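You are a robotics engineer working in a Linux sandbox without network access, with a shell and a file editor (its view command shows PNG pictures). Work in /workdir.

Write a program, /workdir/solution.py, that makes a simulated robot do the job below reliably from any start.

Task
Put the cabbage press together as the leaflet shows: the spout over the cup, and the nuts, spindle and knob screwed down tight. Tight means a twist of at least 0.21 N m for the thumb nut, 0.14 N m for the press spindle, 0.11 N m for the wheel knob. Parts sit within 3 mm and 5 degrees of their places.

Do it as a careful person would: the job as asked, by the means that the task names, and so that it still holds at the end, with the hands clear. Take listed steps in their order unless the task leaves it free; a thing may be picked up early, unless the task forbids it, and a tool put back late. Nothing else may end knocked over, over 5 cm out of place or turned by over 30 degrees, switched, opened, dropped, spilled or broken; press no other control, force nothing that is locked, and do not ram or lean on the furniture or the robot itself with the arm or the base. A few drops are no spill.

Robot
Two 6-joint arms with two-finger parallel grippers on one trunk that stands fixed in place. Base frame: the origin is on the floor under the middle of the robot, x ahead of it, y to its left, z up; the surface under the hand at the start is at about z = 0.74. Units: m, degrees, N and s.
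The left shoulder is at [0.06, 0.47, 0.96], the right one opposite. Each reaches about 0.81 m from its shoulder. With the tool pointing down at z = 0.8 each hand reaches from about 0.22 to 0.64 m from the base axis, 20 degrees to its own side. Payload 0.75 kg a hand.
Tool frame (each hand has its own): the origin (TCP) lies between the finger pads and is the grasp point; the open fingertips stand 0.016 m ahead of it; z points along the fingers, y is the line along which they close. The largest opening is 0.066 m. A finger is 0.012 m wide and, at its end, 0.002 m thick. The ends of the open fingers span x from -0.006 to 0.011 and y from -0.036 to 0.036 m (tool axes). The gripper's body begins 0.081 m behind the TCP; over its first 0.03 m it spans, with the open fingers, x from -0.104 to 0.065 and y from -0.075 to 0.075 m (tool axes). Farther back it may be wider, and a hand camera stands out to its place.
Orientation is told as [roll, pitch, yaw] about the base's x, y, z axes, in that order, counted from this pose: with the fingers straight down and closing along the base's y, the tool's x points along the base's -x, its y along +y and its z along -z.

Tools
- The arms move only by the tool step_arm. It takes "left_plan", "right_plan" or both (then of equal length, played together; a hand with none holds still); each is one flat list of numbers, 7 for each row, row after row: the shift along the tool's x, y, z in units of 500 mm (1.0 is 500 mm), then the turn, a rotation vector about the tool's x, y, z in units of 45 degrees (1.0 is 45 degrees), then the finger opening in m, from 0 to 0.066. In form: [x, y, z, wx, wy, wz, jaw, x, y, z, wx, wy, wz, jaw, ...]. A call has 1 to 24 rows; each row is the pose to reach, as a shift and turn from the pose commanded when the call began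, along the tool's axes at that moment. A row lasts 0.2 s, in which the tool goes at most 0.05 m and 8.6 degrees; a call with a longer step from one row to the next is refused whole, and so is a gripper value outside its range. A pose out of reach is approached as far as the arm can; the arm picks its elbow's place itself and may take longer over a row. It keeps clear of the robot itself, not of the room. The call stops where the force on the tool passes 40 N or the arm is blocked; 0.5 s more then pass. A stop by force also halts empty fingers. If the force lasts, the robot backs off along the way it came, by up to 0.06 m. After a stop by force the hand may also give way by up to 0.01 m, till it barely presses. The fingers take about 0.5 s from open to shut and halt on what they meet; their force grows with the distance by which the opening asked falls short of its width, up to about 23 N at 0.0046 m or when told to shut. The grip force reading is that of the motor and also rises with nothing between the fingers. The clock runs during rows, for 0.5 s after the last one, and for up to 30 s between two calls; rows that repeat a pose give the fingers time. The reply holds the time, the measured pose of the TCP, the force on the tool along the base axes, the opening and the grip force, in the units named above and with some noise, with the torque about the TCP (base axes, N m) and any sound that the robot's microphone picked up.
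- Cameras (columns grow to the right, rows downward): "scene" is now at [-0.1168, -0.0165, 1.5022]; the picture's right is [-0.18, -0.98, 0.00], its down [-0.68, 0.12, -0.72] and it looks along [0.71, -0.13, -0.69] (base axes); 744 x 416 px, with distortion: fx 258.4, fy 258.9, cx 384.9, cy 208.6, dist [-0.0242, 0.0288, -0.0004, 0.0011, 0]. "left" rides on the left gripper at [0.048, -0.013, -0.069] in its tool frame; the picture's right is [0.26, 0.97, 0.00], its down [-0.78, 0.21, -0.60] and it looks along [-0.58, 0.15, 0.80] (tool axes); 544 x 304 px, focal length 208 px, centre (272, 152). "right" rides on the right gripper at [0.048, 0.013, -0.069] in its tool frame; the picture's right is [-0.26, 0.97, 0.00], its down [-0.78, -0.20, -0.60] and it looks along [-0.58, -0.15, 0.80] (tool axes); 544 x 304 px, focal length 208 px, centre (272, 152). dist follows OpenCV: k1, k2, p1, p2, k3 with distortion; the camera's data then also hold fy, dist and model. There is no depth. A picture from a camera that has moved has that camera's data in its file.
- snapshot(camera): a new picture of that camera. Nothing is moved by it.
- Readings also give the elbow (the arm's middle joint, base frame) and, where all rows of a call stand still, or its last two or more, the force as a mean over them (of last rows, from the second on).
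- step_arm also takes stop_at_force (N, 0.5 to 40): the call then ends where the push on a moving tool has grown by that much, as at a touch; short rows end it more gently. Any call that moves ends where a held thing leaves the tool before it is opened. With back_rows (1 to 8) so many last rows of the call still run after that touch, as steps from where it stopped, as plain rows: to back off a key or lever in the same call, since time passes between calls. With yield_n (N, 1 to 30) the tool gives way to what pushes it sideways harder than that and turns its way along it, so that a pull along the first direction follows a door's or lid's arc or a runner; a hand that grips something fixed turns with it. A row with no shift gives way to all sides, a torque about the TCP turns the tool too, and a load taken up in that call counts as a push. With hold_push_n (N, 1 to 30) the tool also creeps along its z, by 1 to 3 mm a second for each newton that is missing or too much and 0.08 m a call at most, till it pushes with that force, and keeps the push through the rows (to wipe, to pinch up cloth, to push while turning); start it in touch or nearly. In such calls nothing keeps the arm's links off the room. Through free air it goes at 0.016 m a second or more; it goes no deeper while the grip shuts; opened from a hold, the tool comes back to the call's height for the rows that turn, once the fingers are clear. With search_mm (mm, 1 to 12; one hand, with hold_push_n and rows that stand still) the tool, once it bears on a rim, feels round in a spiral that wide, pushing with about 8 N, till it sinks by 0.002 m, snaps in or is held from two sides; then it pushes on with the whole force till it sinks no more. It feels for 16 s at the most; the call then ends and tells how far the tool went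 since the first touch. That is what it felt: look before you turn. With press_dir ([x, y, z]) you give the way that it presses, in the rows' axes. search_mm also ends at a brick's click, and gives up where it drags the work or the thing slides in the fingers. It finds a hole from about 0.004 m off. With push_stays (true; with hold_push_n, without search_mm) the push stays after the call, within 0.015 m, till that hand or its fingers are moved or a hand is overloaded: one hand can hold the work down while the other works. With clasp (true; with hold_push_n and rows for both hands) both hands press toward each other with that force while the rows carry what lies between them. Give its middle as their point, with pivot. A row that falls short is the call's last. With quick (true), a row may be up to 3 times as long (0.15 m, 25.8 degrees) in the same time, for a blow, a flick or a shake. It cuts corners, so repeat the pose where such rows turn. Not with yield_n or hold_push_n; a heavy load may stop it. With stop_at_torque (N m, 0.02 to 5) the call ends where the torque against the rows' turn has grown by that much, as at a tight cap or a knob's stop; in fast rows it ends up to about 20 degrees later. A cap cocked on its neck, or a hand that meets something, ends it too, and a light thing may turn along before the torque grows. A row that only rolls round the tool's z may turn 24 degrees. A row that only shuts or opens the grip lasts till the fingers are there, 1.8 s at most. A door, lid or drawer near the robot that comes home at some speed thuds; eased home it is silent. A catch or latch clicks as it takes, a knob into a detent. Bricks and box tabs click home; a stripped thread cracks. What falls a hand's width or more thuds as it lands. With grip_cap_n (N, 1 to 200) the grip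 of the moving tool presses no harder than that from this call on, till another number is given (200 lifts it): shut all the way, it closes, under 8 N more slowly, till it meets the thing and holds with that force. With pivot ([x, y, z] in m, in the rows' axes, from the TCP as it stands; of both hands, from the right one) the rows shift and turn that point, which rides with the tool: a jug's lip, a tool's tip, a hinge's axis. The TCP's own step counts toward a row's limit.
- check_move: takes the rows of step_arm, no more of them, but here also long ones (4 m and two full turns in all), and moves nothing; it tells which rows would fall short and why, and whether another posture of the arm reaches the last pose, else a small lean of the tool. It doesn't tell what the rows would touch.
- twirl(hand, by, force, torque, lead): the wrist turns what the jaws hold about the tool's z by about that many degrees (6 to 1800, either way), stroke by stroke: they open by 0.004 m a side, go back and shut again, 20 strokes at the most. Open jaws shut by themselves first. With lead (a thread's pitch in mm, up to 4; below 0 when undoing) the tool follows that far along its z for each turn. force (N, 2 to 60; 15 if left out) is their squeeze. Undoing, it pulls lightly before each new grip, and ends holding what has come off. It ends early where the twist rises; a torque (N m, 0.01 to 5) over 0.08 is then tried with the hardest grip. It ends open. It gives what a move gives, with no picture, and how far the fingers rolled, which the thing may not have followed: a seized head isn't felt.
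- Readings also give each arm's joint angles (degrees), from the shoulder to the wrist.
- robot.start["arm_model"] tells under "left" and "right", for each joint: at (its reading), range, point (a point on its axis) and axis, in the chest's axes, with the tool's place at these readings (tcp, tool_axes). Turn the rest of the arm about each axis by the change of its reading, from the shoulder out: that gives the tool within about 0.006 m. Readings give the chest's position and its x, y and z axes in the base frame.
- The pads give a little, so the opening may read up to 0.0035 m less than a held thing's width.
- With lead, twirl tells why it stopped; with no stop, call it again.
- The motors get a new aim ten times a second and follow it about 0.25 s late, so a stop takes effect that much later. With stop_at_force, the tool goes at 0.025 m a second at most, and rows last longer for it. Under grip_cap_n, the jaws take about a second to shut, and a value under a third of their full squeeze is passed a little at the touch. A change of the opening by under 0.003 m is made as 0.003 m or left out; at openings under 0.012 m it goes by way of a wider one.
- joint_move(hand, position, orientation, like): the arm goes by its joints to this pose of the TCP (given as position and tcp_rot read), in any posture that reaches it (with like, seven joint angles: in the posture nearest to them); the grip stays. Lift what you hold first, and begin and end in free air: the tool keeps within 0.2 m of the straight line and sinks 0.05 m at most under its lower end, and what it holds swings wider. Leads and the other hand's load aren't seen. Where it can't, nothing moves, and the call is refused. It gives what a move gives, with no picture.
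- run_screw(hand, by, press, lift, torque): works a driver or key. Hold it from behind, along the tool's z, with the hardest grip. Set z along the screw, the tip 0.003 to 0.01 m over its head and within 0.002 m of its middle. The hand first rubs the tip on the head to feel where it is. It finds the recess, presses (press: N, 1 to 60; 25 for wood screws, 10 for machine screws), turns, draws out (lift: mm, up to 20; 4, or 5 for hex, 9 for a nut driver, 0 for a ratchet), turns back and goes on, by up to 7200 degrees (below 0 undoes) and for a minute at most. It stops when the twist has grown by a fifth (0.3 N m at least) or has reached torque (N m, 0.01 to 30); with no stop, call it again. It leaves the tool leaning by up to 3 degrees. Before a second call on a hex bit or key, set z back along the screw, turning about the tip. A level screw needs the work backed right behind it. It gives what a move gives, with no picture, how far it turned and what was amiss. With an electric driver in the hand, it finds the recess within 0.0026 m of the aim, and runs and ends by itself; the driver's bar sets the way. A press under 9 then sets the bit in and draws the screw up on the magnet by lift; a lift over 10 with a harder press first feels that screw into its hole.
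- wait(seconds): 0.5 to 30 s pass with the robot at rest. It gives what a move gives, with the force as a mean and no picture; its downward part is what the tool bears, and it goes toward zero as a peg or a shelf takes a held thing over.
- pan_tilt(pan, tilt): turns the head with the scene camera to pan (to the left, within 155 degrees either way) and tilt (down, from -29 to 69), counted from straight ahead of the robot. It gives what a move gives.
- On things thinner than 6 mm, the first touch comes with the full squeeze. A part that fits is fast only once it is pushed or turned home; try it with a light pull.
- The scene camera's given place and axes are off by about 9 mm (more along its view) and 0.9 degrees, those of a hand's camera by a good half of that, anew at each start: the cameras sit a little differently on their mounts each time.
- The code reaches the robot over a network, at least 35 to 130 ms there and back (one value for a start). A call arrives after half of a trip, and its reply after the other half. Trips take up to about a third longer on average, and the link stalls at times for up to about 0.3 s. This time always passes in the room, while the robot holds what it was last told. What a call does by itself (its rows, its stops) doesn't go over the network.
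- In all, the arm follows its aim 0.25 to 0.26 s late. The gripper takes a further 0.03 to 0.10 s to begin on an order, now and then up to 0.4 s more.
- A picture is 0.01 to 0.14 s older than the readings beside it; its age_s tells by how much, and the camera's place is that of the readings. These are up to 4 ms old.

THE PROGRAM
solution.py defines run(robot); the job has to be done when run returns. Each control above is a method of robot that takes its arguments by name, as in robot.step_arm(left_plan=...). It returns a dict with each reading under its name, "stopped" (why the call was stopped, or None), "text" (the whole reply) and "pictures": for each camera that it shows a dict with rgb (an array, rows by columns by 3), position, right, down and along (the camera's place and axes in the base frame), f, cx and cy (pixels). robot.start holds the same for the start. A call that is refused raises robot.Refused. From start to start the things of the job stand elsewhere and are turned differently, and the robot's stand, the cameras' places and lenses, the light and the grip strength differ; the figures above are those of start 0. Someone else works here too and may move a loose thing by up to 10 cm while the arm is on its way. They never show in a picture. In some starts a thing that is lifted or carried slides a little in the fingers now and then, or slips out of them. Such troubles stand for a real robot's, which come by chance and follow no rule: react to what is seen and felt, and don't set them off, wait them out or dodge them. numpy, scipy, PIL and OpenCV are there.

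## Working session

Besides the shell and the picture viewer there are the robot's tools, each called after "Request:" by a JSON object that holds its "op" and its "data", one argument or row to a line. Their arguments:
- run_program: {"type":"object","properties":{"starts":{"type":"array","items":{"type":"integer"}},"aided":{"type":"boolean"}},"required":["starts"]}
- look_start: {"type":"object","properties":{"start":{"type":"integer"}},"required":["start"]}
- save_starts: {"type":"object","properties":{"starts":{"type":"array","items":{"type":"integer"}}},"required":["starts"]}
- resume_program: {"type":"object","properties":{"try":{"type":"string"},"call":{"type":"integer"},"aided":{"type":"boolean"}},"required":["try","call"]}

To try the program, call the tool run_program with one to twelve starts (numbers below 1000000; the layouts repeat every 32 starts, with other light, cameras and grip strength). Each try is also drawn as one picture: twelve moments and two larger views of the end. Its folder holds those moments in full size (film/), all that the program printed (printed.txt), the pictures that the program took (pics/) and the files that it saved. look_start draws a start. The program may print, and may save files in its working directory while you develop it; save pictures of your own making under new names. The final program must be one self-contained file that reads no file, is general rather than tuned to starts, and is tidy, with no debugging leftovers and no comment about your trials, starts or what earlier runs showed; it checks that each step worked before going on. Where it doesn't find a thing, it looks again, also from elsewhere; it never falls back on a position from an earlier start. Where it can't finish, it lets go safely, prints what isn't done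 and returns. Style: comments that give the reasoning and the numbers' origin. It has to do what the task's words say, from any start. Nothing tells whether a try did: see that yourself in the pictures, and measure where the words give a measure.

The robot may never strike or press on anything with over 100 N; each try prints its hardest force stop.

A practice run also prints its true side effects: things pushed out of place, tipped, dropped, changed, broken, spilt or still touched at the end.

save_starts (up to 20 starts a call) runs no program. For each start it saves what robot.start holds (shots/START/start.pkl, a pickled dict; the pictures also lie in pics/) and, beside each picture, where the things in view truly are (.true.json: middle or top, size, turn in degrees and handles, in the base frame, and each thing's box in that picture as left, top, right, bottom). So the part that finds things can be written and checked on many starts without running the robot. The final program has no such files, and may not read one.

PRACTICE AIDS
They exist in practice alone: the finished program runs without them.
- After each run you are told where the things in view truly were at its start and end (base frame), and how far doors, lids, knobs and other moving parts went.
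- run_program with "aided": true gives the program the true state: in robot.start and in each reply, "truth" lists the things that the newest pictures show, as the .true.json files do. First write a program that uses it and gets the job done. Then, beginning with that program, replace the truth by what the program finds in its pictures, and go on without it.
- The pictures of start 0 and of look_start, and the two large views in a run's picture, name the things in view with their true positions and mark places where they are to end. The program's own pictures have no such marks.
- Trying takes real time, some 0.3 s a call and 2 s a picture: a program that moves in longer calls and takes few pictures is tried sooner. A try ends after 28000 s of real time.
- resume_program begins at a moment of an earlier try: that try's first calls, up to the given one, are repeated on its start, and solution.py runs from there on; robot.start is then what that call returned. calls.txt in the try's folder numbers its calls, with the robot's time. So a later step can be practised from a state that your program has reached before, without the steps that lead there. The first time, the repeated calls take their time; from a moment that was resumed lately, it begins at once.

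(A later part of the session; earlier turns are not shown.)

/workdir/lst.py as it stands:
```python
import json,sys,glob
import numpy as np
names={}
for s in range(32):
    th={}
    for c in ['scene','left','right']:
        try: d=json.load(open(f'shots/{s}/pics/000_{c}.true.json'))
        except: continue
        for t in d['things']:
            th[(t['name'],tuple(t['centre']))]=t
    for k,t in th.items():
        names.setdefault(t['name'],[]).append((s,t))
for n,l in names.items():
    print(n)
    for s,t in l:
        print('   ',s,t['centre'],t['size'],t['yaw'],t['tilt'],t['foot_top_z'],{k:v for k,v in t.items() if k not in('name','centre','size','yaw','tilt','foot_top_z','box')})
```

```bash
cd /workdir; mkdir -p v; cat > crop.py <<'E'
import sys,cv2
f=sys.argv[1]; x0,y0,x1,y1=map(int,sys.argv[2:6]); s=float(sys.argv[6]); o=sys.argv[7] if len(sys.argv)>7 else 'v/a.png'
im=cv2.imread(f)[y0:y1,x0:x1]
cv2.imwrite(o,cv2.resize(im,None,fx=s,fy=s,interpolation=cv2.INTER_CUBIC))
E
python3 crop.py shots/1/pics/000_scene.png 290 0 590 250 4 v/a.png; python3 crop.py shots/0/pics/000_scene.png 210 120 490 320 5 v/b.png; python3 lst.py | grep -E "^[a-z]|^    (2[0-9]|3[0-9]) "
```

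```text
juice cup
    20 [0.32, 0.139, 0.753] [0.047, 0.047, 0.026] 14.0 0 [0.74, 0.766] {}
    21 [0.298, 0.13, 0.753] [0.047, 0.047, 0.026] -107.0 0 [0.74, 0.766] {}
    22 [0.335, 0.19, 0.753] [0.047, 0.047, 0.026] 173.0 0 [0.74, 0.766] {}
    23 [0.375, 0.189, 0.753] [0.047, 0.047, 0.026] -40.0 0 [0.74, 0.766] {}
    24 [0.392, -0.142, 0.753] [0.047, 0.047, 0.026] -36.0 0 [0.74, 0.766] {}
    25 [0.35, 0.362, 0.753] [0.047, 0.047, 0.026] 48.0 0 [0.74, 0.766] {}
    26 [0.328, 0.13, 0.753] [0.047, 0.047, 0.026] -43.0 0 [0.74, 0.766] {}
    27 [0.368, 0.052, 0.753] [0.047, 0.047, 0.026] -96.0 0 [0.74, 0.766] {}
    28 [0.336, 0.173, 0.753] [0.047, 0.047, 0.026] -108.0 0 [0.74, 0.766] {}
    29 [0.717, 0.338, 0.753] [0.047, 0.047, 0.026] 179.0 0 [0.74, 0.766] {}
    30 [0.379, 0.221, 0.753] [0.047, 0.047, 0.026] 145.0 0 [0.74, 0.766] {}
    31 [0.301, 0.143, 0.753] [0.047, 0.047, 0.026] -177.0 0 [0.74, 0.766] {}
juice pan
    20 [0.443, 0.359, 0.755] [0.12, 0.139, 0.03] -86.0 0 [0.74, 0.77] {}
    21 [0.326, 0.276, 0.755] [0.12, 0.139, 0.03] -8.0 0 [0.74, 0.77] {}
    22 [0.356, 0.344, 0.755] [0.12, 0.139, 0.03] -68.0 0 [0.74, 0.77] {}
    23 [0.407, 0.322, 0.755] [0.12, 0.139, 0.03] -164.0 0 [0.74, 0.77] {}
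    24 [0.382, 0.288, 0.755] [0.12, 0.139, 0.03] -54.0 0 [0.74, 0.77] {}
    25 [0.379, 0.176, 0.755] [0.12, 0.139, 0.03] -70.0 0 [0.74, 0.77] {}
    26 [0.352, 0.292, 0.755] [0.12, 0.139, 0.03] -65.0 0 [0.74, 0.77] {}
    27 [0.401, 0.211, 0.755] [0.12, 0.139, 0.03] -65.0 0 [0.74, 0.77] {}
    28 [0.401, 0.311, 0.755] [0.12, 0.139, 0.03] -65.0 0 [0.74, 0.77] {}
    29 [0.541, 0.465, 0.755] [0.12, 0.139, 0.03] -115.0 0 [0.74, 0.77] {}
    30 [0.358, 0.4, 0.755] [0.12, 0.139, 0.03] 174.0 0 [0.74, 0.77] {}
    31 [0.355, 0.268, 0.755] [0.12, 0.139, 0.03] 7.0 0 [0.74, 0.77] {}
slatted press basket
    20 [0.71, 0.367, 0.771] [0.099, 0.099, 0.062] -60.0 0 [0.74, 0.802] {}
    21 [0.47, 0.323, 0.771] [0.099, 0.099, 0.062] 175.0 0 [0.74, 0.802] {}
    22 [0.587, 0.331, 0.771] [0.099, 0.099, 0.062] 164.0 0 [0.74, 0.802] {}
    23 [0.57, 0.423, 0.771] [0.099, 0.099, 0.062] 79.0 0 [0.74, 0.802] {}
    24 [0.568, 0.285, 0.771] [0.099, 0.099, 0.062] 16.0 0 [0.74, 0.802] {}
    25 [0.545, 0.159, 0.771] [0.099, 0.099, 0.062] -170.0 0 [0.74, 0.802] {}
    26 [0.521, 0.284, 0.771] [0.099, 0.099, 0.062] 94.0 0 [0.74, 0.802] {}
    27 [0.469, 0.377, 0.771] [0.099, 0.099, 0.062] -66.0 0 [0.74, 0.802] {}
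    28 [0.605, 0.352, 0.771] [0.099, 0.099, 0.062] -137.0 0 [0.74, 0.802] {}
    29 [0.598, 0.306, 0.771] [0.099, 0.099, 0.062] 5.0 0 [0.74, 0.802] {}
    30 [0.66, 0.419, 0.771] [0.099, 0.099, 0.062] 70.0 0 [0.74, 0.802] {}
    31 [0.619, 0.363, 0.771] [0.099, 0.099, 0.062] 158.0 0 [0.74, 0.802] {}
press plunger
    20 [0.333, -0.095, 0.772] [0.084, 0.084, 0.065] -173.0 0 [0.74, 0.805] {}
    21 [0.31, -0.093, 0.772] [0.084, 0.084, 0.065] -72.0 0 [0.74, 0.805] {}
    22 [0.389, -0.081, 0.772] [0.084, 0.084, 0.065] -95.0 0 [0.74, 0.805] {}
    23 [0.385, -0.06, 0.772] [0.084, 0.084, 0.065] -93.0 0 [0.74, 0.805] {}
    24 [0.29, -0.107, 0.772] [0.084, 0.084, 0.065] -106.0 0 [0.74, 0.805] {}
    25 [0.309, -0.217, 0.772] [0.084, 0.084, 0.065] 56.0 0 [0.74, 0.805] {}
    26 [0.326, -0.116, 0.772] [0.084, 0.084, 0.065] -24.0 0 [0.74, 0.805] {}
    27 [0.374, -0.167, 0.772] [0.084, 0.084, 0.065] -96.0 0 [0.74, 0.805] {}
    28 [0.36, -0.068, 0.772] [0.084, 0.084, 0.065] -28.0 0 [0.74, 0.805] {}
    29 [0.375, -0.012, 0.772] [0.084, 0.084, 0.065] -19.0 0 [0.74, 0.805] {}
    30 [0.365, -0.032, 0.772] [0.084, 0.084, 0.065] -164.0 0 [0.74, 0.805] {}
    31 [0.305, -0.128, 0.772] [0.084, 0.084, 0.065] -94.0 0 [0.74, 0.805] {}
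column sleeve
    20 [0.611, -0.092, 0.812] [0.02, 0.02, 0.121] -91.0 0 [0.752, 0.873] {}
    20 [0.61, -0.147, 0.812] [0.02, 0.02, 0.121] -91.0 0 [0.752, 0.873] {}
    21 [0.575, -0.149, 0.812] [0.02, 0.02, 0.121] -101.0 0 [0.752, 0.873] {}
    21 [0.565, -0.203, 0.812] [0.02, 0.02, 0.121] -101.0 0 [0.752, 0.873] {}
    22 [0.605, -0.08, 0.812] [0.02, 0.02, 0.121] -83.0 0 [0.752, 0.873] {}
    22 [0.611, -0.134, 0.812] [0.02, 0.02, 0.121] -83.0 0 [0.752, 0.873] {}
    23 [0.651, -0.074, 0.812] [0.02, 0.02, 0.121] -109.0 0 [0.752, 0.873] {}
    23 [0.633, -0.126, 0.812] [0.02, 0.02, 0.121] -109.0 0 [0.752, 0.873] {}
    24 [0.585, -0.133, 0.812] [0.02, 0.02, 0.121] -87.0 0 [0.752, 0.873] {}
    24 [0.587, -0.188, 0.812] [0.02, 0.02, 0.121] -87.0 0 [0.752, 0.873] {}
    25 [0.534, -0.193, 0.812] [0.02, 0.02, 0.121] -81.0 0 [0.752, 0.873] {}
    25 [0.543, -0.247, 0.812] [0.02, 0.02, 0.121] -81.0 0 [0.752, 0.873] {}
    26 [0.581, -0.088, 0.812] [0.02, 0.02, 0.121] -83.0 0 [0.752, 0.873] {}
    26 [0.588, -0.143, 0.812] [0.02, 0.02, 0.121] -83.0 0 [0.752, 0.873] {}
    27 [0.658, -0.181, 0.812] [0.02, 0.02, 0.121] -100.0 0 [0.752, 0.873] {}
    27 [0.648, -0.235, 0.812] [0.02, 0.02, 0.121] -100.0 0 [0.752, 0.873] {}
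    28 [0.601, -0.059, 0.812] [0.02, 0.02, 0.121] -69.0 0 [0.752, 0.873] {}
    28 [0.621, -0.11, 0.812] [0.02, 0.02, 0.121] -69.0 0 [0.752, 0.873] {}
    29 [0.679, -0.071, 0.812] [0.02, 0.02, 0.121] -97.0 0 [0.752, 0.873] {}
    29 [0.672, -0.126, 0.812] [0.02, 0.02, 0.121] -97.0 0 [0.752, 0.873] {}
    30 [0.583, -0.069, 0.812] [0.02, 0.02, 0.121] -63.0 0 [0.752, 0.873] {}
    30 [0.608, -0.118, 0.812] [0.02, 0.02, 0.121] -63.0 0 [0.752, 0.873] {}
    31 [0.574, -0.162, 0.812] [0.02, 0.02, 0.121] -92.0 0 [0.752, 0.873] {}
    31 [0.573, -0.217, 0.812] [0.02, 0.02, 0.121] -92.0 0 [0.752, 0.873] {}
cross beam
    20 [0.491, -0.141, 0.748] [0.206, 0.032, 0.016] -89.0 0 [0.74, 0.756] {}
    21 [0.468, -0.2, 0.748] [0.206, 0.032, 0.016] -92.0 0 [0.74, 0.756] {}
    22 [0.507, -0.143, 0.748] [0.206, 0.032, 0.016] -72.0 0 [0.74, 0.756] {}
    23 [0.495, -0.132, 0.748] [0.206, 0.032, 0.016] -88.0 0 [0.74, 0.756] {}
    24 [0.493, -0.193, 0.748] [0.206, 0.032, 0.016] -96.0 0 [0.74, 0.756] {}
    25 [0.431, -0.302, 0.748] [0.206, 0.032, 0.016] -74.0 0 [0.74, 0.756] {}
    26 [0.481, -0.172, 0.748] [0.206, 0.032, 0.016] -83.0 0 [0.74, 0.756] {}
    27 [0.533, -0.241, 0.748] [0.206, 0.032, 0.016] 101.0 0 [0.74, 0.756] {}
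    28 [0.464, -0.144, 0.748] [0.206, 0.032, 0.016] -87.0 0 [0.74, 0.756] {}
    29 [0.54, -0.128, 0.748] [0.206, 0.032, 0.016] -95.0 0 [0.74, 0.756] {}
    30 [0.488, -0.122, 0.748] [0.206, 0.032, 0.016] -91.0 0 [0.74, 0.756] {}
    31 [0.466, -0.251, 0.748] [0.206, 0.032, 0.016] 68.0 0 [0.74, 0.756] {}
hand wheel
    20 [0.359, -0.21, 0.747] [0.092, 0.092, 0.014] 4.0 0 [0.74, 0.754] {}
    21 [0.367, -0.266, 0.747] [0.092, 0.092, 0.014] 170.0 0 [0.74, 0.754] {}
    22 [0.365, -0.218, 0.747] [0.092, 0.092, 0.014] -49.0 0 [0.74, 0.754] {}
    23 [0.4, -0.196, 0.747] [0.092, 0.092, 0.014] -87.0 0 [0.74, 0.754] {}
    24 [0.365, -0.247, 0.747] [0.092, 0.092, 0.014] -93.0 0 [0.74, 0.754] {}
    25 [0.307, -0.403, 0.747] [0.092, 0.092, 0.014] 107.0 0 [0.74, 0.754] {}
    26 [0.347, -0.24, 0.747] [0.092, 0.092, 0.014] -85.0 0 [0.74, 0.754] {}
    27 [0.416, -0.293, 0.747] [0.092, 0.092, 0.014] 99.0 0 [0.74, 0.754] {}
    28 [0.357, -0.196, 0.747] [0.092, 0.092, 0.014] -104.0 0 [0.74, 0.754] {}
    29 [0.428, -0.164, 0.747] [0.092, 0.092, 0.014] 39.0 0 [0.74, 0.754] {}
    30 [0.339, -0.201, 0.747] [0.092, 0.092, 0.014] -154.0 0 [0.74, 0.754] {}
    31 [0.346, -0.303, 0.747] [0.092, 0.092, 0.014] -90.0 0 [0.74, 0.754] {}
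thumb nut
    20 [0.295, 0.357, 0.747] [0.029, 0.028, 0.015] 12.0 0 [0.74, 0.755] {}
    20 [0.317, 0.063, 0.747] [0.029, 0.028, 0.015] -80.0 0 [0.74, 0.755] {}
    21 [0.32, 0.015, 0.747] [0.029, 0.028, 0.015] -149.0 0 [0.74, 0.755] {}
    21 [0.395, -0.106, 0.747] [0.029, 0.028, 0.015] -82.0 0 [0.74, 0.755] {}
    22 [0.286, 0.088, 0.747] [0.029, 0.028, 0.015] 0.0 0 [0.74, 0.755] {}
    22 [0.324, 0.001, 0.747] [0.029, 0.028, 0.015] 89.0 0 [0.74, 0.755] {}
    23 [0.333, 0.044, 0.747] [0.029, 0.028, 0.015] -172.0 0 [0.74, 0.755] {}
    23 [0.317, -0.205, 0.747] [0.029, 0.028, 0.015] -30.0 0 [0.74, 0.755] {}
    24 [0.296, 0.133, 0.747] [0.029, 0.028, 0.015] 112.0 0 [0.74, 0.755] {}
    24 [0.306, 0.004, 0.747] [0.029, 0.028, 0.015] 37.0 0 [0.74, 0.755] {}
    25 [0.337, 0.057, 0.747] [0.029, 0.028, 0.015] 142.0 0 [0.74, 0.755] {}
    25 [0.278, -0.125, 0.747] [0.029, 0.028, 0.015] -19.0 0 [0.74, 0.755] {}
    26 [0.322, 0.04, 0.747] [0.029, 0.028, 0.015] -134.0 0 [0.74, 0.755] {}
    26 [0.261, -0.226, 0.747] [0.029, 0.028, 0.015] -136.0 0 [0.74, 0.755] {}
    27 [0.382, -0.046, 0.747] [0.029, 0.028, 0.015] -144.0 0 [0.74, 0.755] {}
    27 [0.321, -0.063, 0.747] [0.029, 0.028, 0.015] 143.0 0 [0.74, 0.755] {}
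    28 [0.323, 0.043, 0.747] [0.029, 0.028, 0.015] -75.0 0 [0.74, 0.755] {}
    28 [0.353, 0.105, 0.747] [0.029, 0.028, 0.015] -79.0 0 [0.74, 0.755] {}
    29 [0.475, -0.046, 0.747] [0.029, 0.028, 0.015] -144.0 0 [0.74, 0.755] {}
    29 [0.383, 0.1, 0.747] [0.029, 0.028, 0.015] 115.0 0 [0.74, 0.755] {}
    30 [0.542, 0.268, 0.747] [0.029, 0.028, 0.015] 117.0 0 [0.74, 0.755] {}
    30 [0.333, 0.128, 0.747] [0.029, 0.028, 0.015] -36.0 0 [0.74, 0.755] {}
    31 [0.301, -0.001, 0.747] [0.029, 0.028, 0.015] -114.0 0 [0.74, 0.755] {}
    31 [0.324, -0.21, 0.747] [0.029, 0.028, 0.015] -174.0 0 [0.74, 0.755] {}
press spindle
    20 [0.414, -0.062, 0.754] [0.028, 0.028, 0.082] -86.0 90 [0.74, 0.768] {}
    21 [0.625, -0.247, 0.754] [0.028, 0.028, 0.082] 119.0 90 [0.74, 0.768] {}
    22 [0.631, 0.042, 0.754] [0.028, 0.028, 0.082] 156.0 90 [0.74, 0.768] {}
    23 [0.59, -0.092, 0.753] [0.028, 0.028, 0.082] -166.0 80 [0.727, 0.78] {}
    24 [0.311, -0.222, 0.781] [0.028, 0.028, 0.082] 6.0 0 [0.74, 0.822] {}
    25 [0.631, -0.335, 0.754] [0.028, 0.028, 0.082] 73.0 90 [0.74, 0.768] {}
    26 [0.529, -0.159, 0.76] [0.028, 0.028, 0.082] 13.0 95 [0.742, 0.777] {}
    27 [0.643, -0.041, 0.754] [0.028, 0.028, 0.082] -86.0 90 [0.74, 0.768] {}
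    28 [0.664, -0.256, 0.754] [0.028, 0.028, 0.082] -155.0 90 [0.74, 0.768] {}
    29 [0.589, -0.161, 0.753] [0.028, 0.028, 0.082] -153.0 80 [0.729, 0.777] {}
    30 [0.432, -0.125, 0.754] [0.028, 0.028, 0.082] -144.0 80 [0.731, 0.777] {}
    31 [0.353, -0.275, 0.759] [0.028, 0.028, 0.082] 44.0 90 [0.739, 0.779] {}
wheel knob
    20 [0.572, 0.477, 0.751] [0.026, 0.025, 0.023] 111.0 0 [0.74, 0.763] {}
    21 [0.498, 0.416, 0.751] [0.026, 0.025, 0.023] -70.0 0 [0.74, 0.763] {}
    22 [0.565, 0.458, 0.751] [0.026, 0.025, 0.023] -104.0 0 [0.74, 0.763] {}
    23 [0.535, 0.566, 0.751] [0.026, 0.025, 0.023] 54.0 0 [0.74, 0.763] {}
    24 [0.422, 0.486, 0.751] [0.026, 0.025, 0.023] 111.0 0 [0.74, 0.763] {}
    25 [0.584, 0.312, 0.751] [0.026, 0.025, 0.023] -115.0 0 [0.74, 0.763] {}
    26 [0.448, 0.418, 0.751] [0.026, 0.025, 0.023] 91.0 0 [0.74, 0.763] {}
    27 [0.635, 0.33, 0.751] [0.026, 0.025, 0.023] -83.0 0 [0.74, 0.763] {}
    28 [0.492, 0.437, 0.751] [0.026, 0.025, 0.023] -31.0 0 [0.74, 0.763] {}
    29 [0.403, 0.173, 0.751] [0.026, 0.025, 0.023] 71.0 0 [0.74, 0.763] {}
    30 [0.538, 0.327, 0.751] [0.026, 0.025, 0.023] -155.0 0 [0.74, 0.763] {}
    31 [0.564, 0.193, 0.751] [0.026, 0.025, 0.023] -69.0 0 [0.74, 0.763] {}
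press base
    20 [0.469, 0.11, 0.823] [0.21, 0.172, 0.167] -90.0 0 [0.74, 0.907] {}
    21 [0.469, 0.06, 0.823] [0.21, 0.172, 0.167] -90.0 0 [0.74, 0.907] {}
    22 [0.469, 0.11, 0.823] [0.21, 0.172, 0.167] -90.0 0 [0.74, 0.907] {}
    23 [0.519, 0.11, 0.823] [0.21, 0.172, 0.167] -90.0 0 [0.74, 0.907] {}
    24 [0.469, 0.06, 0.823] [0.21, 0.172, 0.167] -90.0 0 [0.74, 0.907] {}
    25 [0.469, -0.04, 0.823] [0.21, 0.172, 0.167] -90.0 0 [0.74, 0.907] {}
    26 [0.469, 0.06, 0.823] [0.21, 0.172, 0.167] -90.0 0 [0.74, 0.907] {}
    27 [0.519, 0.01, 0.823] [0.21, 0.172, 0.167] -90.0 0 [0.74, 0.907] {}
    28 [0.519, 0.11, 0.823] [0.21, 0.172, 0.167] -90.0 0 [0.74, 0.907] {}
    29 [0.569, 0.11, 0.823] [0.21, 0.172, 0.167] -90.0 0 [0.74, 0.907] {}
    30 [0.519, 0.11, 0.823] [0.21, 0.172, 0.167] -90.0 0 [0.74, 0.907] {}
    31 [0.469, 0.01, 0.823] [0.21, 0.172, 0.167] -90.0 0 [0.74, 0.907] {}
peg board
    20 [0.61, -0.152, 0.758] [0.17, 0.06, 0.036] -91.0 0 [0.74, 0.776] {}
    21 [0.564, -0.208, 0.758] [0.17, 0.06, 0.036] -101.0 0 [0.74, 0.776] {}
    24 [0.588, -0.193, 0.758] [0.17, 0.06, 0.036] -87.0 0 [0.74, 0.776] {}
    25 [0.543, -0.252, 0.758] [0.17, 0.06, 0.036] -81.0 0 [0.74, 0.776] {}
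    26 [0.589, -0.148, 0.758] [0.17, 0.06, 0.036] -83.0 0 [0.74, 0.776] {}
    27 [0.647, -0.24, 0.758] [0.17, 0.06, 0.036] -100.0 0 [0.74, 0.776] {}
    28 [0.622, -0.115, 0.758] [0.17, 0.06, 0.036] -69.0 0 [0.74, 0.776] {}
    29 [0.671, -0.131, 0.758] [0.17, 0.06, 0.036] -97.0 0 [0.74, 0.776] {}
    30 [0.611, -0.122, 0.758] [0.17, 0.06, 0.036] -63.0 0 [0.74, 0.776] {}
    31 [0.573, -0.222, 0.758] [0.17, 0.06, 0.036] -92.0 0 [0.74, 0.776] {}
press leaflet
    21 [0.685, 0.131, 0.873] [0.42, 0.193, 0.265] -87.0 0 [0.74, 1.005] {}
red dip pot
    30 [0.62, 0.57, 0.762] [0.048, 0.048, 0.044] -90.0 0 [0.74, 0.784] {}
purple pot lid
    30 [0.447, 0.655, 0.755] [0.05, 0.05, 0.03] -90.0 0 [0.74, 0.77] {}
yellow dip pot
```

View /workdir/v/a.png

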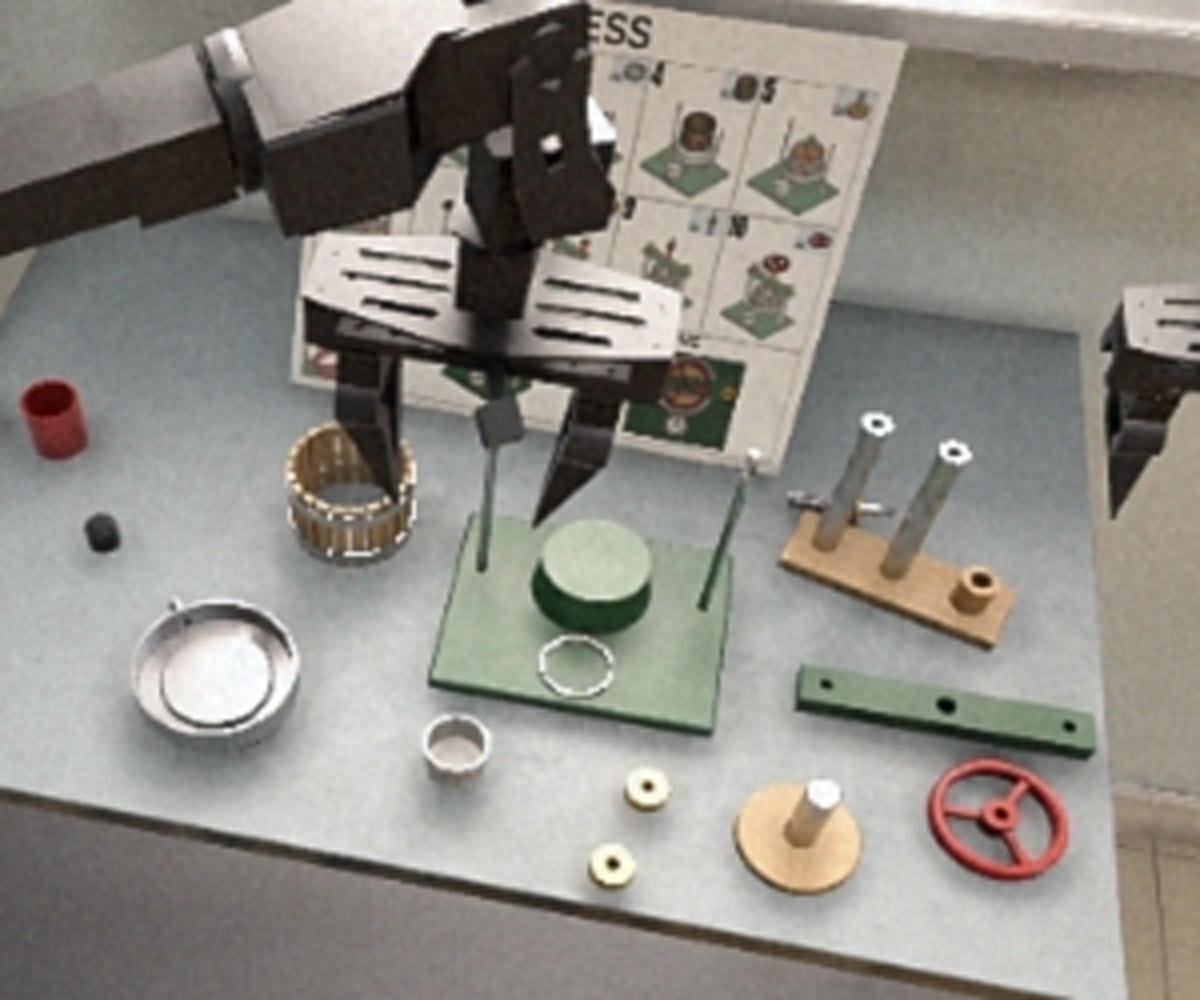

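View /workdir/v/b.png

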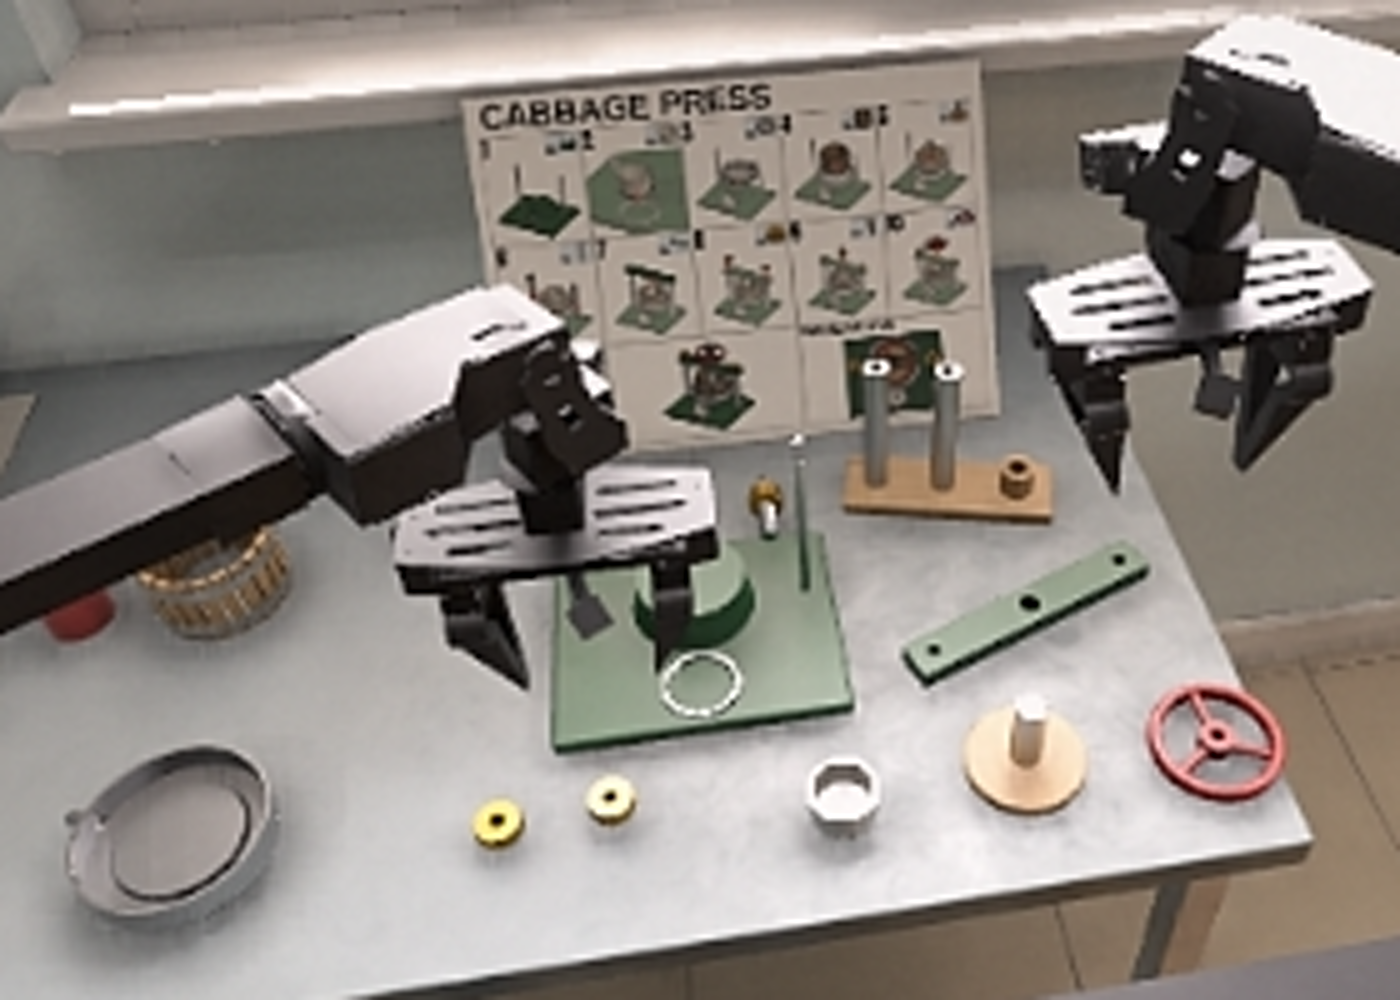

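```bash
cd /workdir; cat > solution.py <<'E'
import numpy as np, time, os
from scipy.spatial.transform import Rotation as Ro
R0=np.diag([-1.,1,-1])
def rot(rpy): return Ro.from_euler('xyz',rpy,degrees=True).as_matrix()@R0
class B:
    def __init__(s,robot): s.r=robot; s.last=robot.start
    def pose(s,h): return np.array(s.last[h+'_position']),rot(s.last[h+'_tcp_rot'])
    def move(s,h,p,rpy,jaw=0.066,**k):
        p0,Ra=s.pose(h); R=rot(rpy)
        d=Ra.T@(np.array(p)-p0); w=Ro.from_matrix(Ra.T@R).as_rotvec(degrees=True)
        n=int(max(1,np.ceil(np.linalg.norm(d)/0.04),np.ceil(np.linalg.norm(w)/7)))
        rows=[]
        for i in range(1,n+1): rows+=list(d*i/n/0.5)+list(w*i/n/45)+[jaw]
        t=time.time()
        s.last=s.r.step_arm(**{h+'_plan':[float(x) for x in rows]},**k)
        print('move',h,p,rpy,'->',s.last[h+'_position'],s.last[h+'_tcp_rot'],s.last['stopped'],list(s.last.get('pictures',{})),round(time.time()-t,2))
        return s.last
def run(robot):
    print(os.getcwd(),os.path.exists('/workdir/lst.py'))
    b=B(robot)
    r=b.move('left',[0.3,0.45,1.05],[0,0,0]); print(r['text']); print(r.keys()); print(r.get('truth'))
    b.move('right',[0.3,-0.45,1.05],[0,0,0])
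    r=robot.pan_tilt(pan=0,tilt=45); print(r['text'],list(r['pictures']))
    r=robot.snapshot(camera='scene'); print(r['text'],r.keys())
    b.move('right',[0.5,-0.2,1.05],[0,0,0])
    for y in (-0.12,0,0.1):
        for z in (1.0,0.95):
            b.move('right',[0.62,y,z],[0,-35,0])
            robot.snapshot(camera='right')
E
```

```text
(no output)
```

Request:
{"op": "run_program", "data": {
  "starts": [4],
  "aided": true
}}

```text
start 4: the program ran to its end; ended at 14 s after 17 calls; force stops 0; side effects: none; picture: runs/004_start4/film.png
truly, at the start (base frame, m): juice cup middle [0.296, 0.054, 0.753], turned -116.0 degrees; juice pan middle [0.354, 0.288, 0.755], turned -68.0 degrees; slatted press basket middle [0.582, 0.32, 0.771], turned -174.0 degrees; press plunger middle [0.356, -0.138, 0.772], turned -10.0 degrees; column sleeve middle [0.535, -0.154, 0.812], turned -68.0 degrees; column sleeve middle [0.556, -0.205, 0.812], turned -68.0 degrees; cross beam middle [0.46, -0.195, 0.748], turned -91.0 degrees; hand wheel middle [0.335, -0.252, 0.747], turned -91.0 degrees; thumb nut middle [0.309, -0.013, 0.747], turned 164.0 degrees; thumb nut middle [0.271, -0.129, 0.747], turned 134.0 degrees; press spindle middle [0.338, -0.222, 0.759], turned 123.0 degrees; wheel knob middle [0.327, 0.422, 0.751], turned 62.0 degrees; press base middle [0.469, 0.06, 0.823], turned -90.0 degrees; peg board middle [0.558, -0.209, 0.758], turned -68.0 degrees; press leaflet middle [0.73, 0.004, 0.873], turned -90.0 degrees
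truly, at the end (base frame, m): juice cup middle [0.296, 0.054, 0.753], turned -116.0 degrees; juice pan middle [0.354, 0.288, 0.755], turned -68.0 degrees; slatted press basket middle [0.582, 0.32, 0.771], turned -174.0 degrees; press plunger middle [0.356, -0.138, 0.772], turned -10.0 degrees; column sleeve middle [0.535, -0.154, 0.812], turned -68.0 degrees; column sleeve middle [0.556, -0.205, 0.812], turned -68.0 degrees; cross beam middle [0.46, -0.195, 0.748], turned -91.0 degrees; hand wheel middle [0.335, -0.252, 0.747], turned -91.0 degrees; thumb nut middle [0.309, -0.013, 0.747], turned 164.0 degrees; thumb nut middle [0.271, -0.129, 0.747], turned 134.0 degrees; press spindle middle [0.338, -0.222, 0.759], turned 123.0 degrees; wheel knob middle [0.327, 0.422, 0.751], turned 62.0 degrees; press leaflet middle [0.73, 0.004, 0.873], turned -90.0 degrees; peg board middle [0.558, -0.209, 0.758], turned -68.0 degrees; press base middle [0.469, 0.06, 0.823], turned -90.0 degrees; purple pot lid middle [0.397, 0.605, 0.755], turned -90.0 degrees
w': 134.0, 'tilt': 0, 'foot_top_z': [0.74, 0.755]}, {'name': 'press spindle', 'centre': [0.338, -0.222, 0.759], 'size': [0.028, 0.028, 0.082], 'yaw': 123.0, 'tilt': 90, 'foot_top_z': [0.739, 0.778]}, {'name': 'wheel knob', 'centre': [0.327, 0.422, 0.751], 'size': [0.026, 0.025, 0.023], 'yaw': 62.0, 'tilt': 0, 'foot_top_z': [0.74, 0.763]}, {'name': 'purple pot lid', 'centre': [0.397, 0.605, 0.755], 'size': [0.05, 0.05, 0.03], 'yaw': -90.0, 'tilt': 0, 'foot_top_z': [0.74, 0.77]}, {'name': 'blue pot lid', 'centre': [0.31, 0.655, 0.755], 'size': [0.05, 0.05, 0.03], 'yaw': -90.0, 'tilt': 0, 'foot_top_z': [0.74, 0.77]}, {'name': 'peg board', 'centre': [0.558, -0.209, 0.758], 'size': [0.17, 0.06, 0.036], 'yaw': -68.0, 'tilt':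 0, 'foot_top_z': [0.74, 0.776]}, {'name': 'yellow dip pot', 'centre': [0.485, 0.605, 0.762], 'size': [0.048, 0.048, 0.044], 'yaw': -90.0, 'tilt': 0, 'foot_top_z': [0.74, 0.784]}]
move right [0.3, -0.45, 1.05] [0, 0, 0] -> [0.3029, -0.4498, 1.0489] [0.2, -0.2, -0.1] None [] 1.86
time_s: 5.5
left_position: [0.3008, 0.4518, 1.0486]
left_tcp_rot: [-1.2, 0.1, 0.2]
left_ft_force: [5.9, -1.2, 2.5]
left_moment: [0.07, -0.04, 0.07]
left_gripper_width: 0.066
left_gripper_force: 0.1
left_joint angles: [3.4, -22.2, 0.0, 114.5, 1.2, 87.8, 3.5]
left_elbow: [0.002, 0.473, 1.26]
right_position: [0.3021, -0.4506, 1.0491]
right_tcp_rot: [0.3, -0.1, 0.1]
right_ft_force: [5.9, 1.5, 3.0]
right_moment: [-0.08, -0.02, -0.06]
right_gripper_width: 0.066
right_gripper_force: 0.1
right_joint angles: [4.4, -22.0, 0.0, 114.2, 0.3, 87.7, 4.3]
right_elbow: [0.0028, -0.4739, 1.2599]
chest position: [-0.0001, -0.0001, 0.96]
chest axes: [[1.0, 0.0, 0.0], [0.0, 1.0, 0.0], [0.0, 0.0, 1.0]]
head pan, tilt: [-0.1, 44.9] []
taken dict_keys(['stopped', 'text', 'taken', 'truth', 'pictures'])
move right [0.5, -0.2, 1.05] [0, 0, 0] -> [0.4968, -0.2013, 1.0491] [-0.3, 0.4, 0.2] None [] 3.47
move right [0.62, -0.12, 1.0] [0, -35, 0] -> [0.6198, -0.1208, 0.9972] [-0.3, -34.4, -0.1] None [] 2.57
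move right [0.62, -0.12, 0.95] [0, -35, 0] -> [0.6222, -0.1191, 0.9403] [-0.7, -34.6, 0.5] None [] 1.43
move right [0.62, 0, 1.0] [0, -35, 0] -> [0.6186, -0.0913, 0.9666] [0.1, -35.7, 0.3] None [] 1.41
move right [0.62, 0, 0.95] [0, -35, 0] -> [0.6184, -0.0918, 0.9656] [0.1, -35.6, 0.1] None [] 1.12
move right [0.62, 0.1, 1.0] [0, -35, 0] -> [0.6184, -0.0918, 0.9656] [0.1, -35.7, 0.1] None [] 1.11
move right [0.62, 0.1, 0.95] [0, -35, 0] -> [0.6183, -0.0918, 0.9656] [0.1, -35.6, 0.0] None [] 1.2
```

```bash
cd /workdir; ls -R runs/004_start4; cat runs/004_start4/calls.txt; cut -c1-400 runs/004_start4/printed.txt | head -40
```

```text
runs/004_start4:
calls.txt
film
film.png
pics
printed.txt
solution.py

runs/004_start4/film:
00_0s.png
01_0s.png
02_5s.png
03_5s.png
04_5s.png
05_6s.png
06_6s.png
07_11s.png
08_11s.png
09_11s.png
10_14s.png
11_14s.png

runs/004_start4/pics:
000_left.json
000_left.png
000_right.json
000_right.png
000_scene.json
000_scene.png
005_scene.json
005_scene.png
008_right.json
008_right.png
011_right.json
011_right.png
013_right.json
013_right.png
015_right.json
015_right.png
017_right.json
017_right.png
019_right.json
019_right.png
1 2.6 s step_arm
2 4.2 s step_arm
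3 5.5 s pan_tilt
4 5.6 s snapshot
5 7.8 s step_arm
6 9.6 s step_arm
7 9.7 s snapshot
8 10.7 s step_arm
9 10.8 s snapshot
10 11.7 s step_arm
11 11.8 s snapshot
12 12.6 s step_arm
13 12.6 s snapshot
14 13.4 s step_arm
15 13.5 s snapshot
16 14.3 s step_arm
17 14.4 s snapshot
/workdir/runs/004_start4 True
move left [0.3, 0.45, 1.05] [0, 0, 0] -> [0.3015, 0.4517, 1.049] [-1.1, 0.0, 0.3] None [] 3.04
time_s: 2.6
left_position: [0.3015, 0.4517, 1.049]
left_tcp_rot: [-1.1, 0.0, 0.3]
left_ft_force: [6.2, -0.5, 2.5]
left_moment: [0.01, -0.09, 0.1]
left_gripper_width: 0.066
left_gripper_force: 0.0
left_joint angles: [3.5, -22.1, 0.0, 114.3, 1.1, 87.8, 3.7]
left_elbow: [0.002, 0.473, 1.26]
right_position: [0.3549, -0.2733, 1.0437]
right_tcp_rot: [-0.5, 1.1, 0.2]
right_ft_force: [-0.4, 0.1, -0.1]
right_moment: [0.0, -0.08, -0.09]
right_gripper_width: 0.066
right_gripper_force: 0.2
right_joint angles: [33.6, -0.1, 0.0, 93.3, 0.2, 88.0, 33.4]
right_elbow: [0.1091, -0.4371, 1.2599]
left joints allow a turn about the tool's z of: [170.0, -170.0]
chest position: [-0.0001, -0.0001, 0.96]
chest axes: [[1.0, 0.0, 0.0], [0.0, 1.0, 0.0], [0.0, 0.0, 1.0]]
head pan, tilt: [17.2, 54.1]
dict_keys(['stopped', 'text', 'time_s', 'left_position', 'left_tcp_rot', 'left_ft_force', 'left_moment', 'left_gripper_width', 'left_gripper_force', 'left_joint angles', 'left_elbow', 'right_position', 'right_tcp_rot', 'right_ft_force', 'right_moment', 'right_gripper_width', 'right_gripper_force', 'right_joint angles', 'right_elbow', "left joints allow a turn about the tool's z of", 'chest positio
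[{'name': 'juice cup', 'centre': [0.296, 0.054, 0.753], 'size': [0.047, 0.047, 0.026], 'yaw': -116.0, 'tilt': 0, 'foot_top_z': [0.74, 0.766]}, {'name': 'juice pan', 'centre': [0.354, 0.288, 0.755], 'size': [0.12, 0.139, 0.03], 'yaw': -68.0, 'tilt': 0, 'foot_top_z': [0.74, 0.77]}, {'name': 'slatted press basket', 'centre': [0.582, 0.32, 0.771], 'size': [0.099, 0.099, 0.062], 'yaw': -174.0, 'tilt': 
move right [0.3, -0.45, 1.05] [0, 0, 0] -> [0.3029, -0.4498, 1.0489] [0.2, -0.2, -0.1] None [] 1.86
time_s: 5.5
left_position: [0.3008, 0.4518, 1.0486]
left_tcp_rot: [-1.2, 0.1, 0.2]
left_ft_force: [5.9, -1.2, 2.5]
left_moment: [0.07, -0.04, 0.07]
left_gripper_width: 0.066
left_gripper_force: 0.1
left_joint angles: [3.4, -22.2, 0.0, 114.5, 1.2, 87.8, 3.5]
left_elbow: [0.002, 0.473, 1.26]
right_position: [0.3021, -0.4506, 1.0491]
right_tcp_rot: [0.3, -0.1, 0.1]
right_ft_force: [5.9, 1.5, 3.0]
right_moment: [-0.08, -0.02, -0.06]
right_gripper_width: 0.066
```

View /workdir/runs/004_start4/film.png

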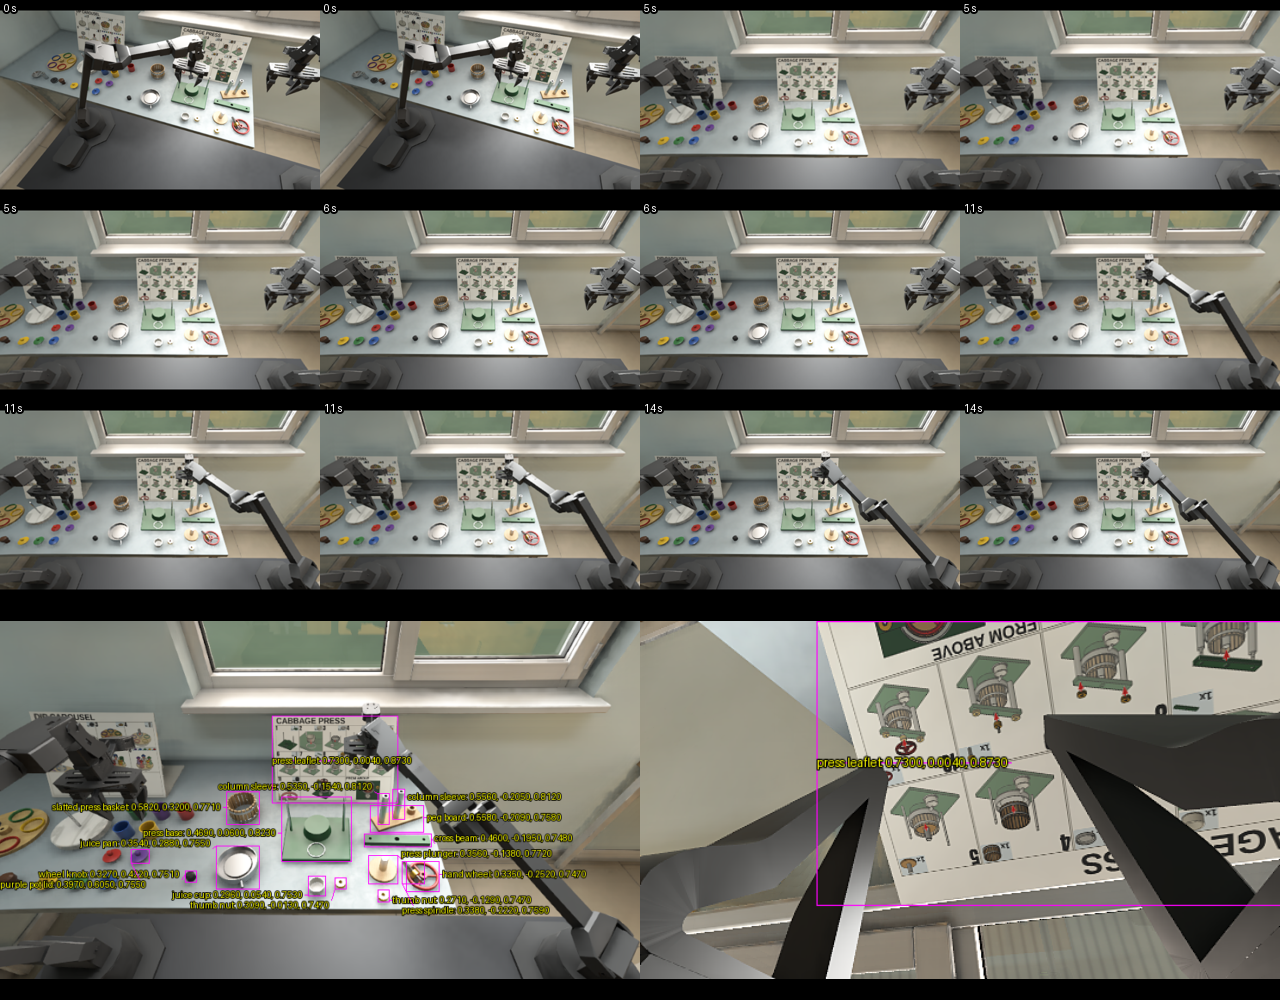

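```bash
cd /workdir; python3 -c "
import cv2,numpy as np
ims=[cv2.resize(cv2.imread(f'runs/004_start4/pics/{n:03d}_right.png')[::-1,::-1],None,fx=2.5,fy=2.5,interpolation=cv2.INTER_CUBIC) for n in (11,13)]
cv2.imwrite('v/a.png',np.vstack(ims))
"
```

```text
(no output)
```

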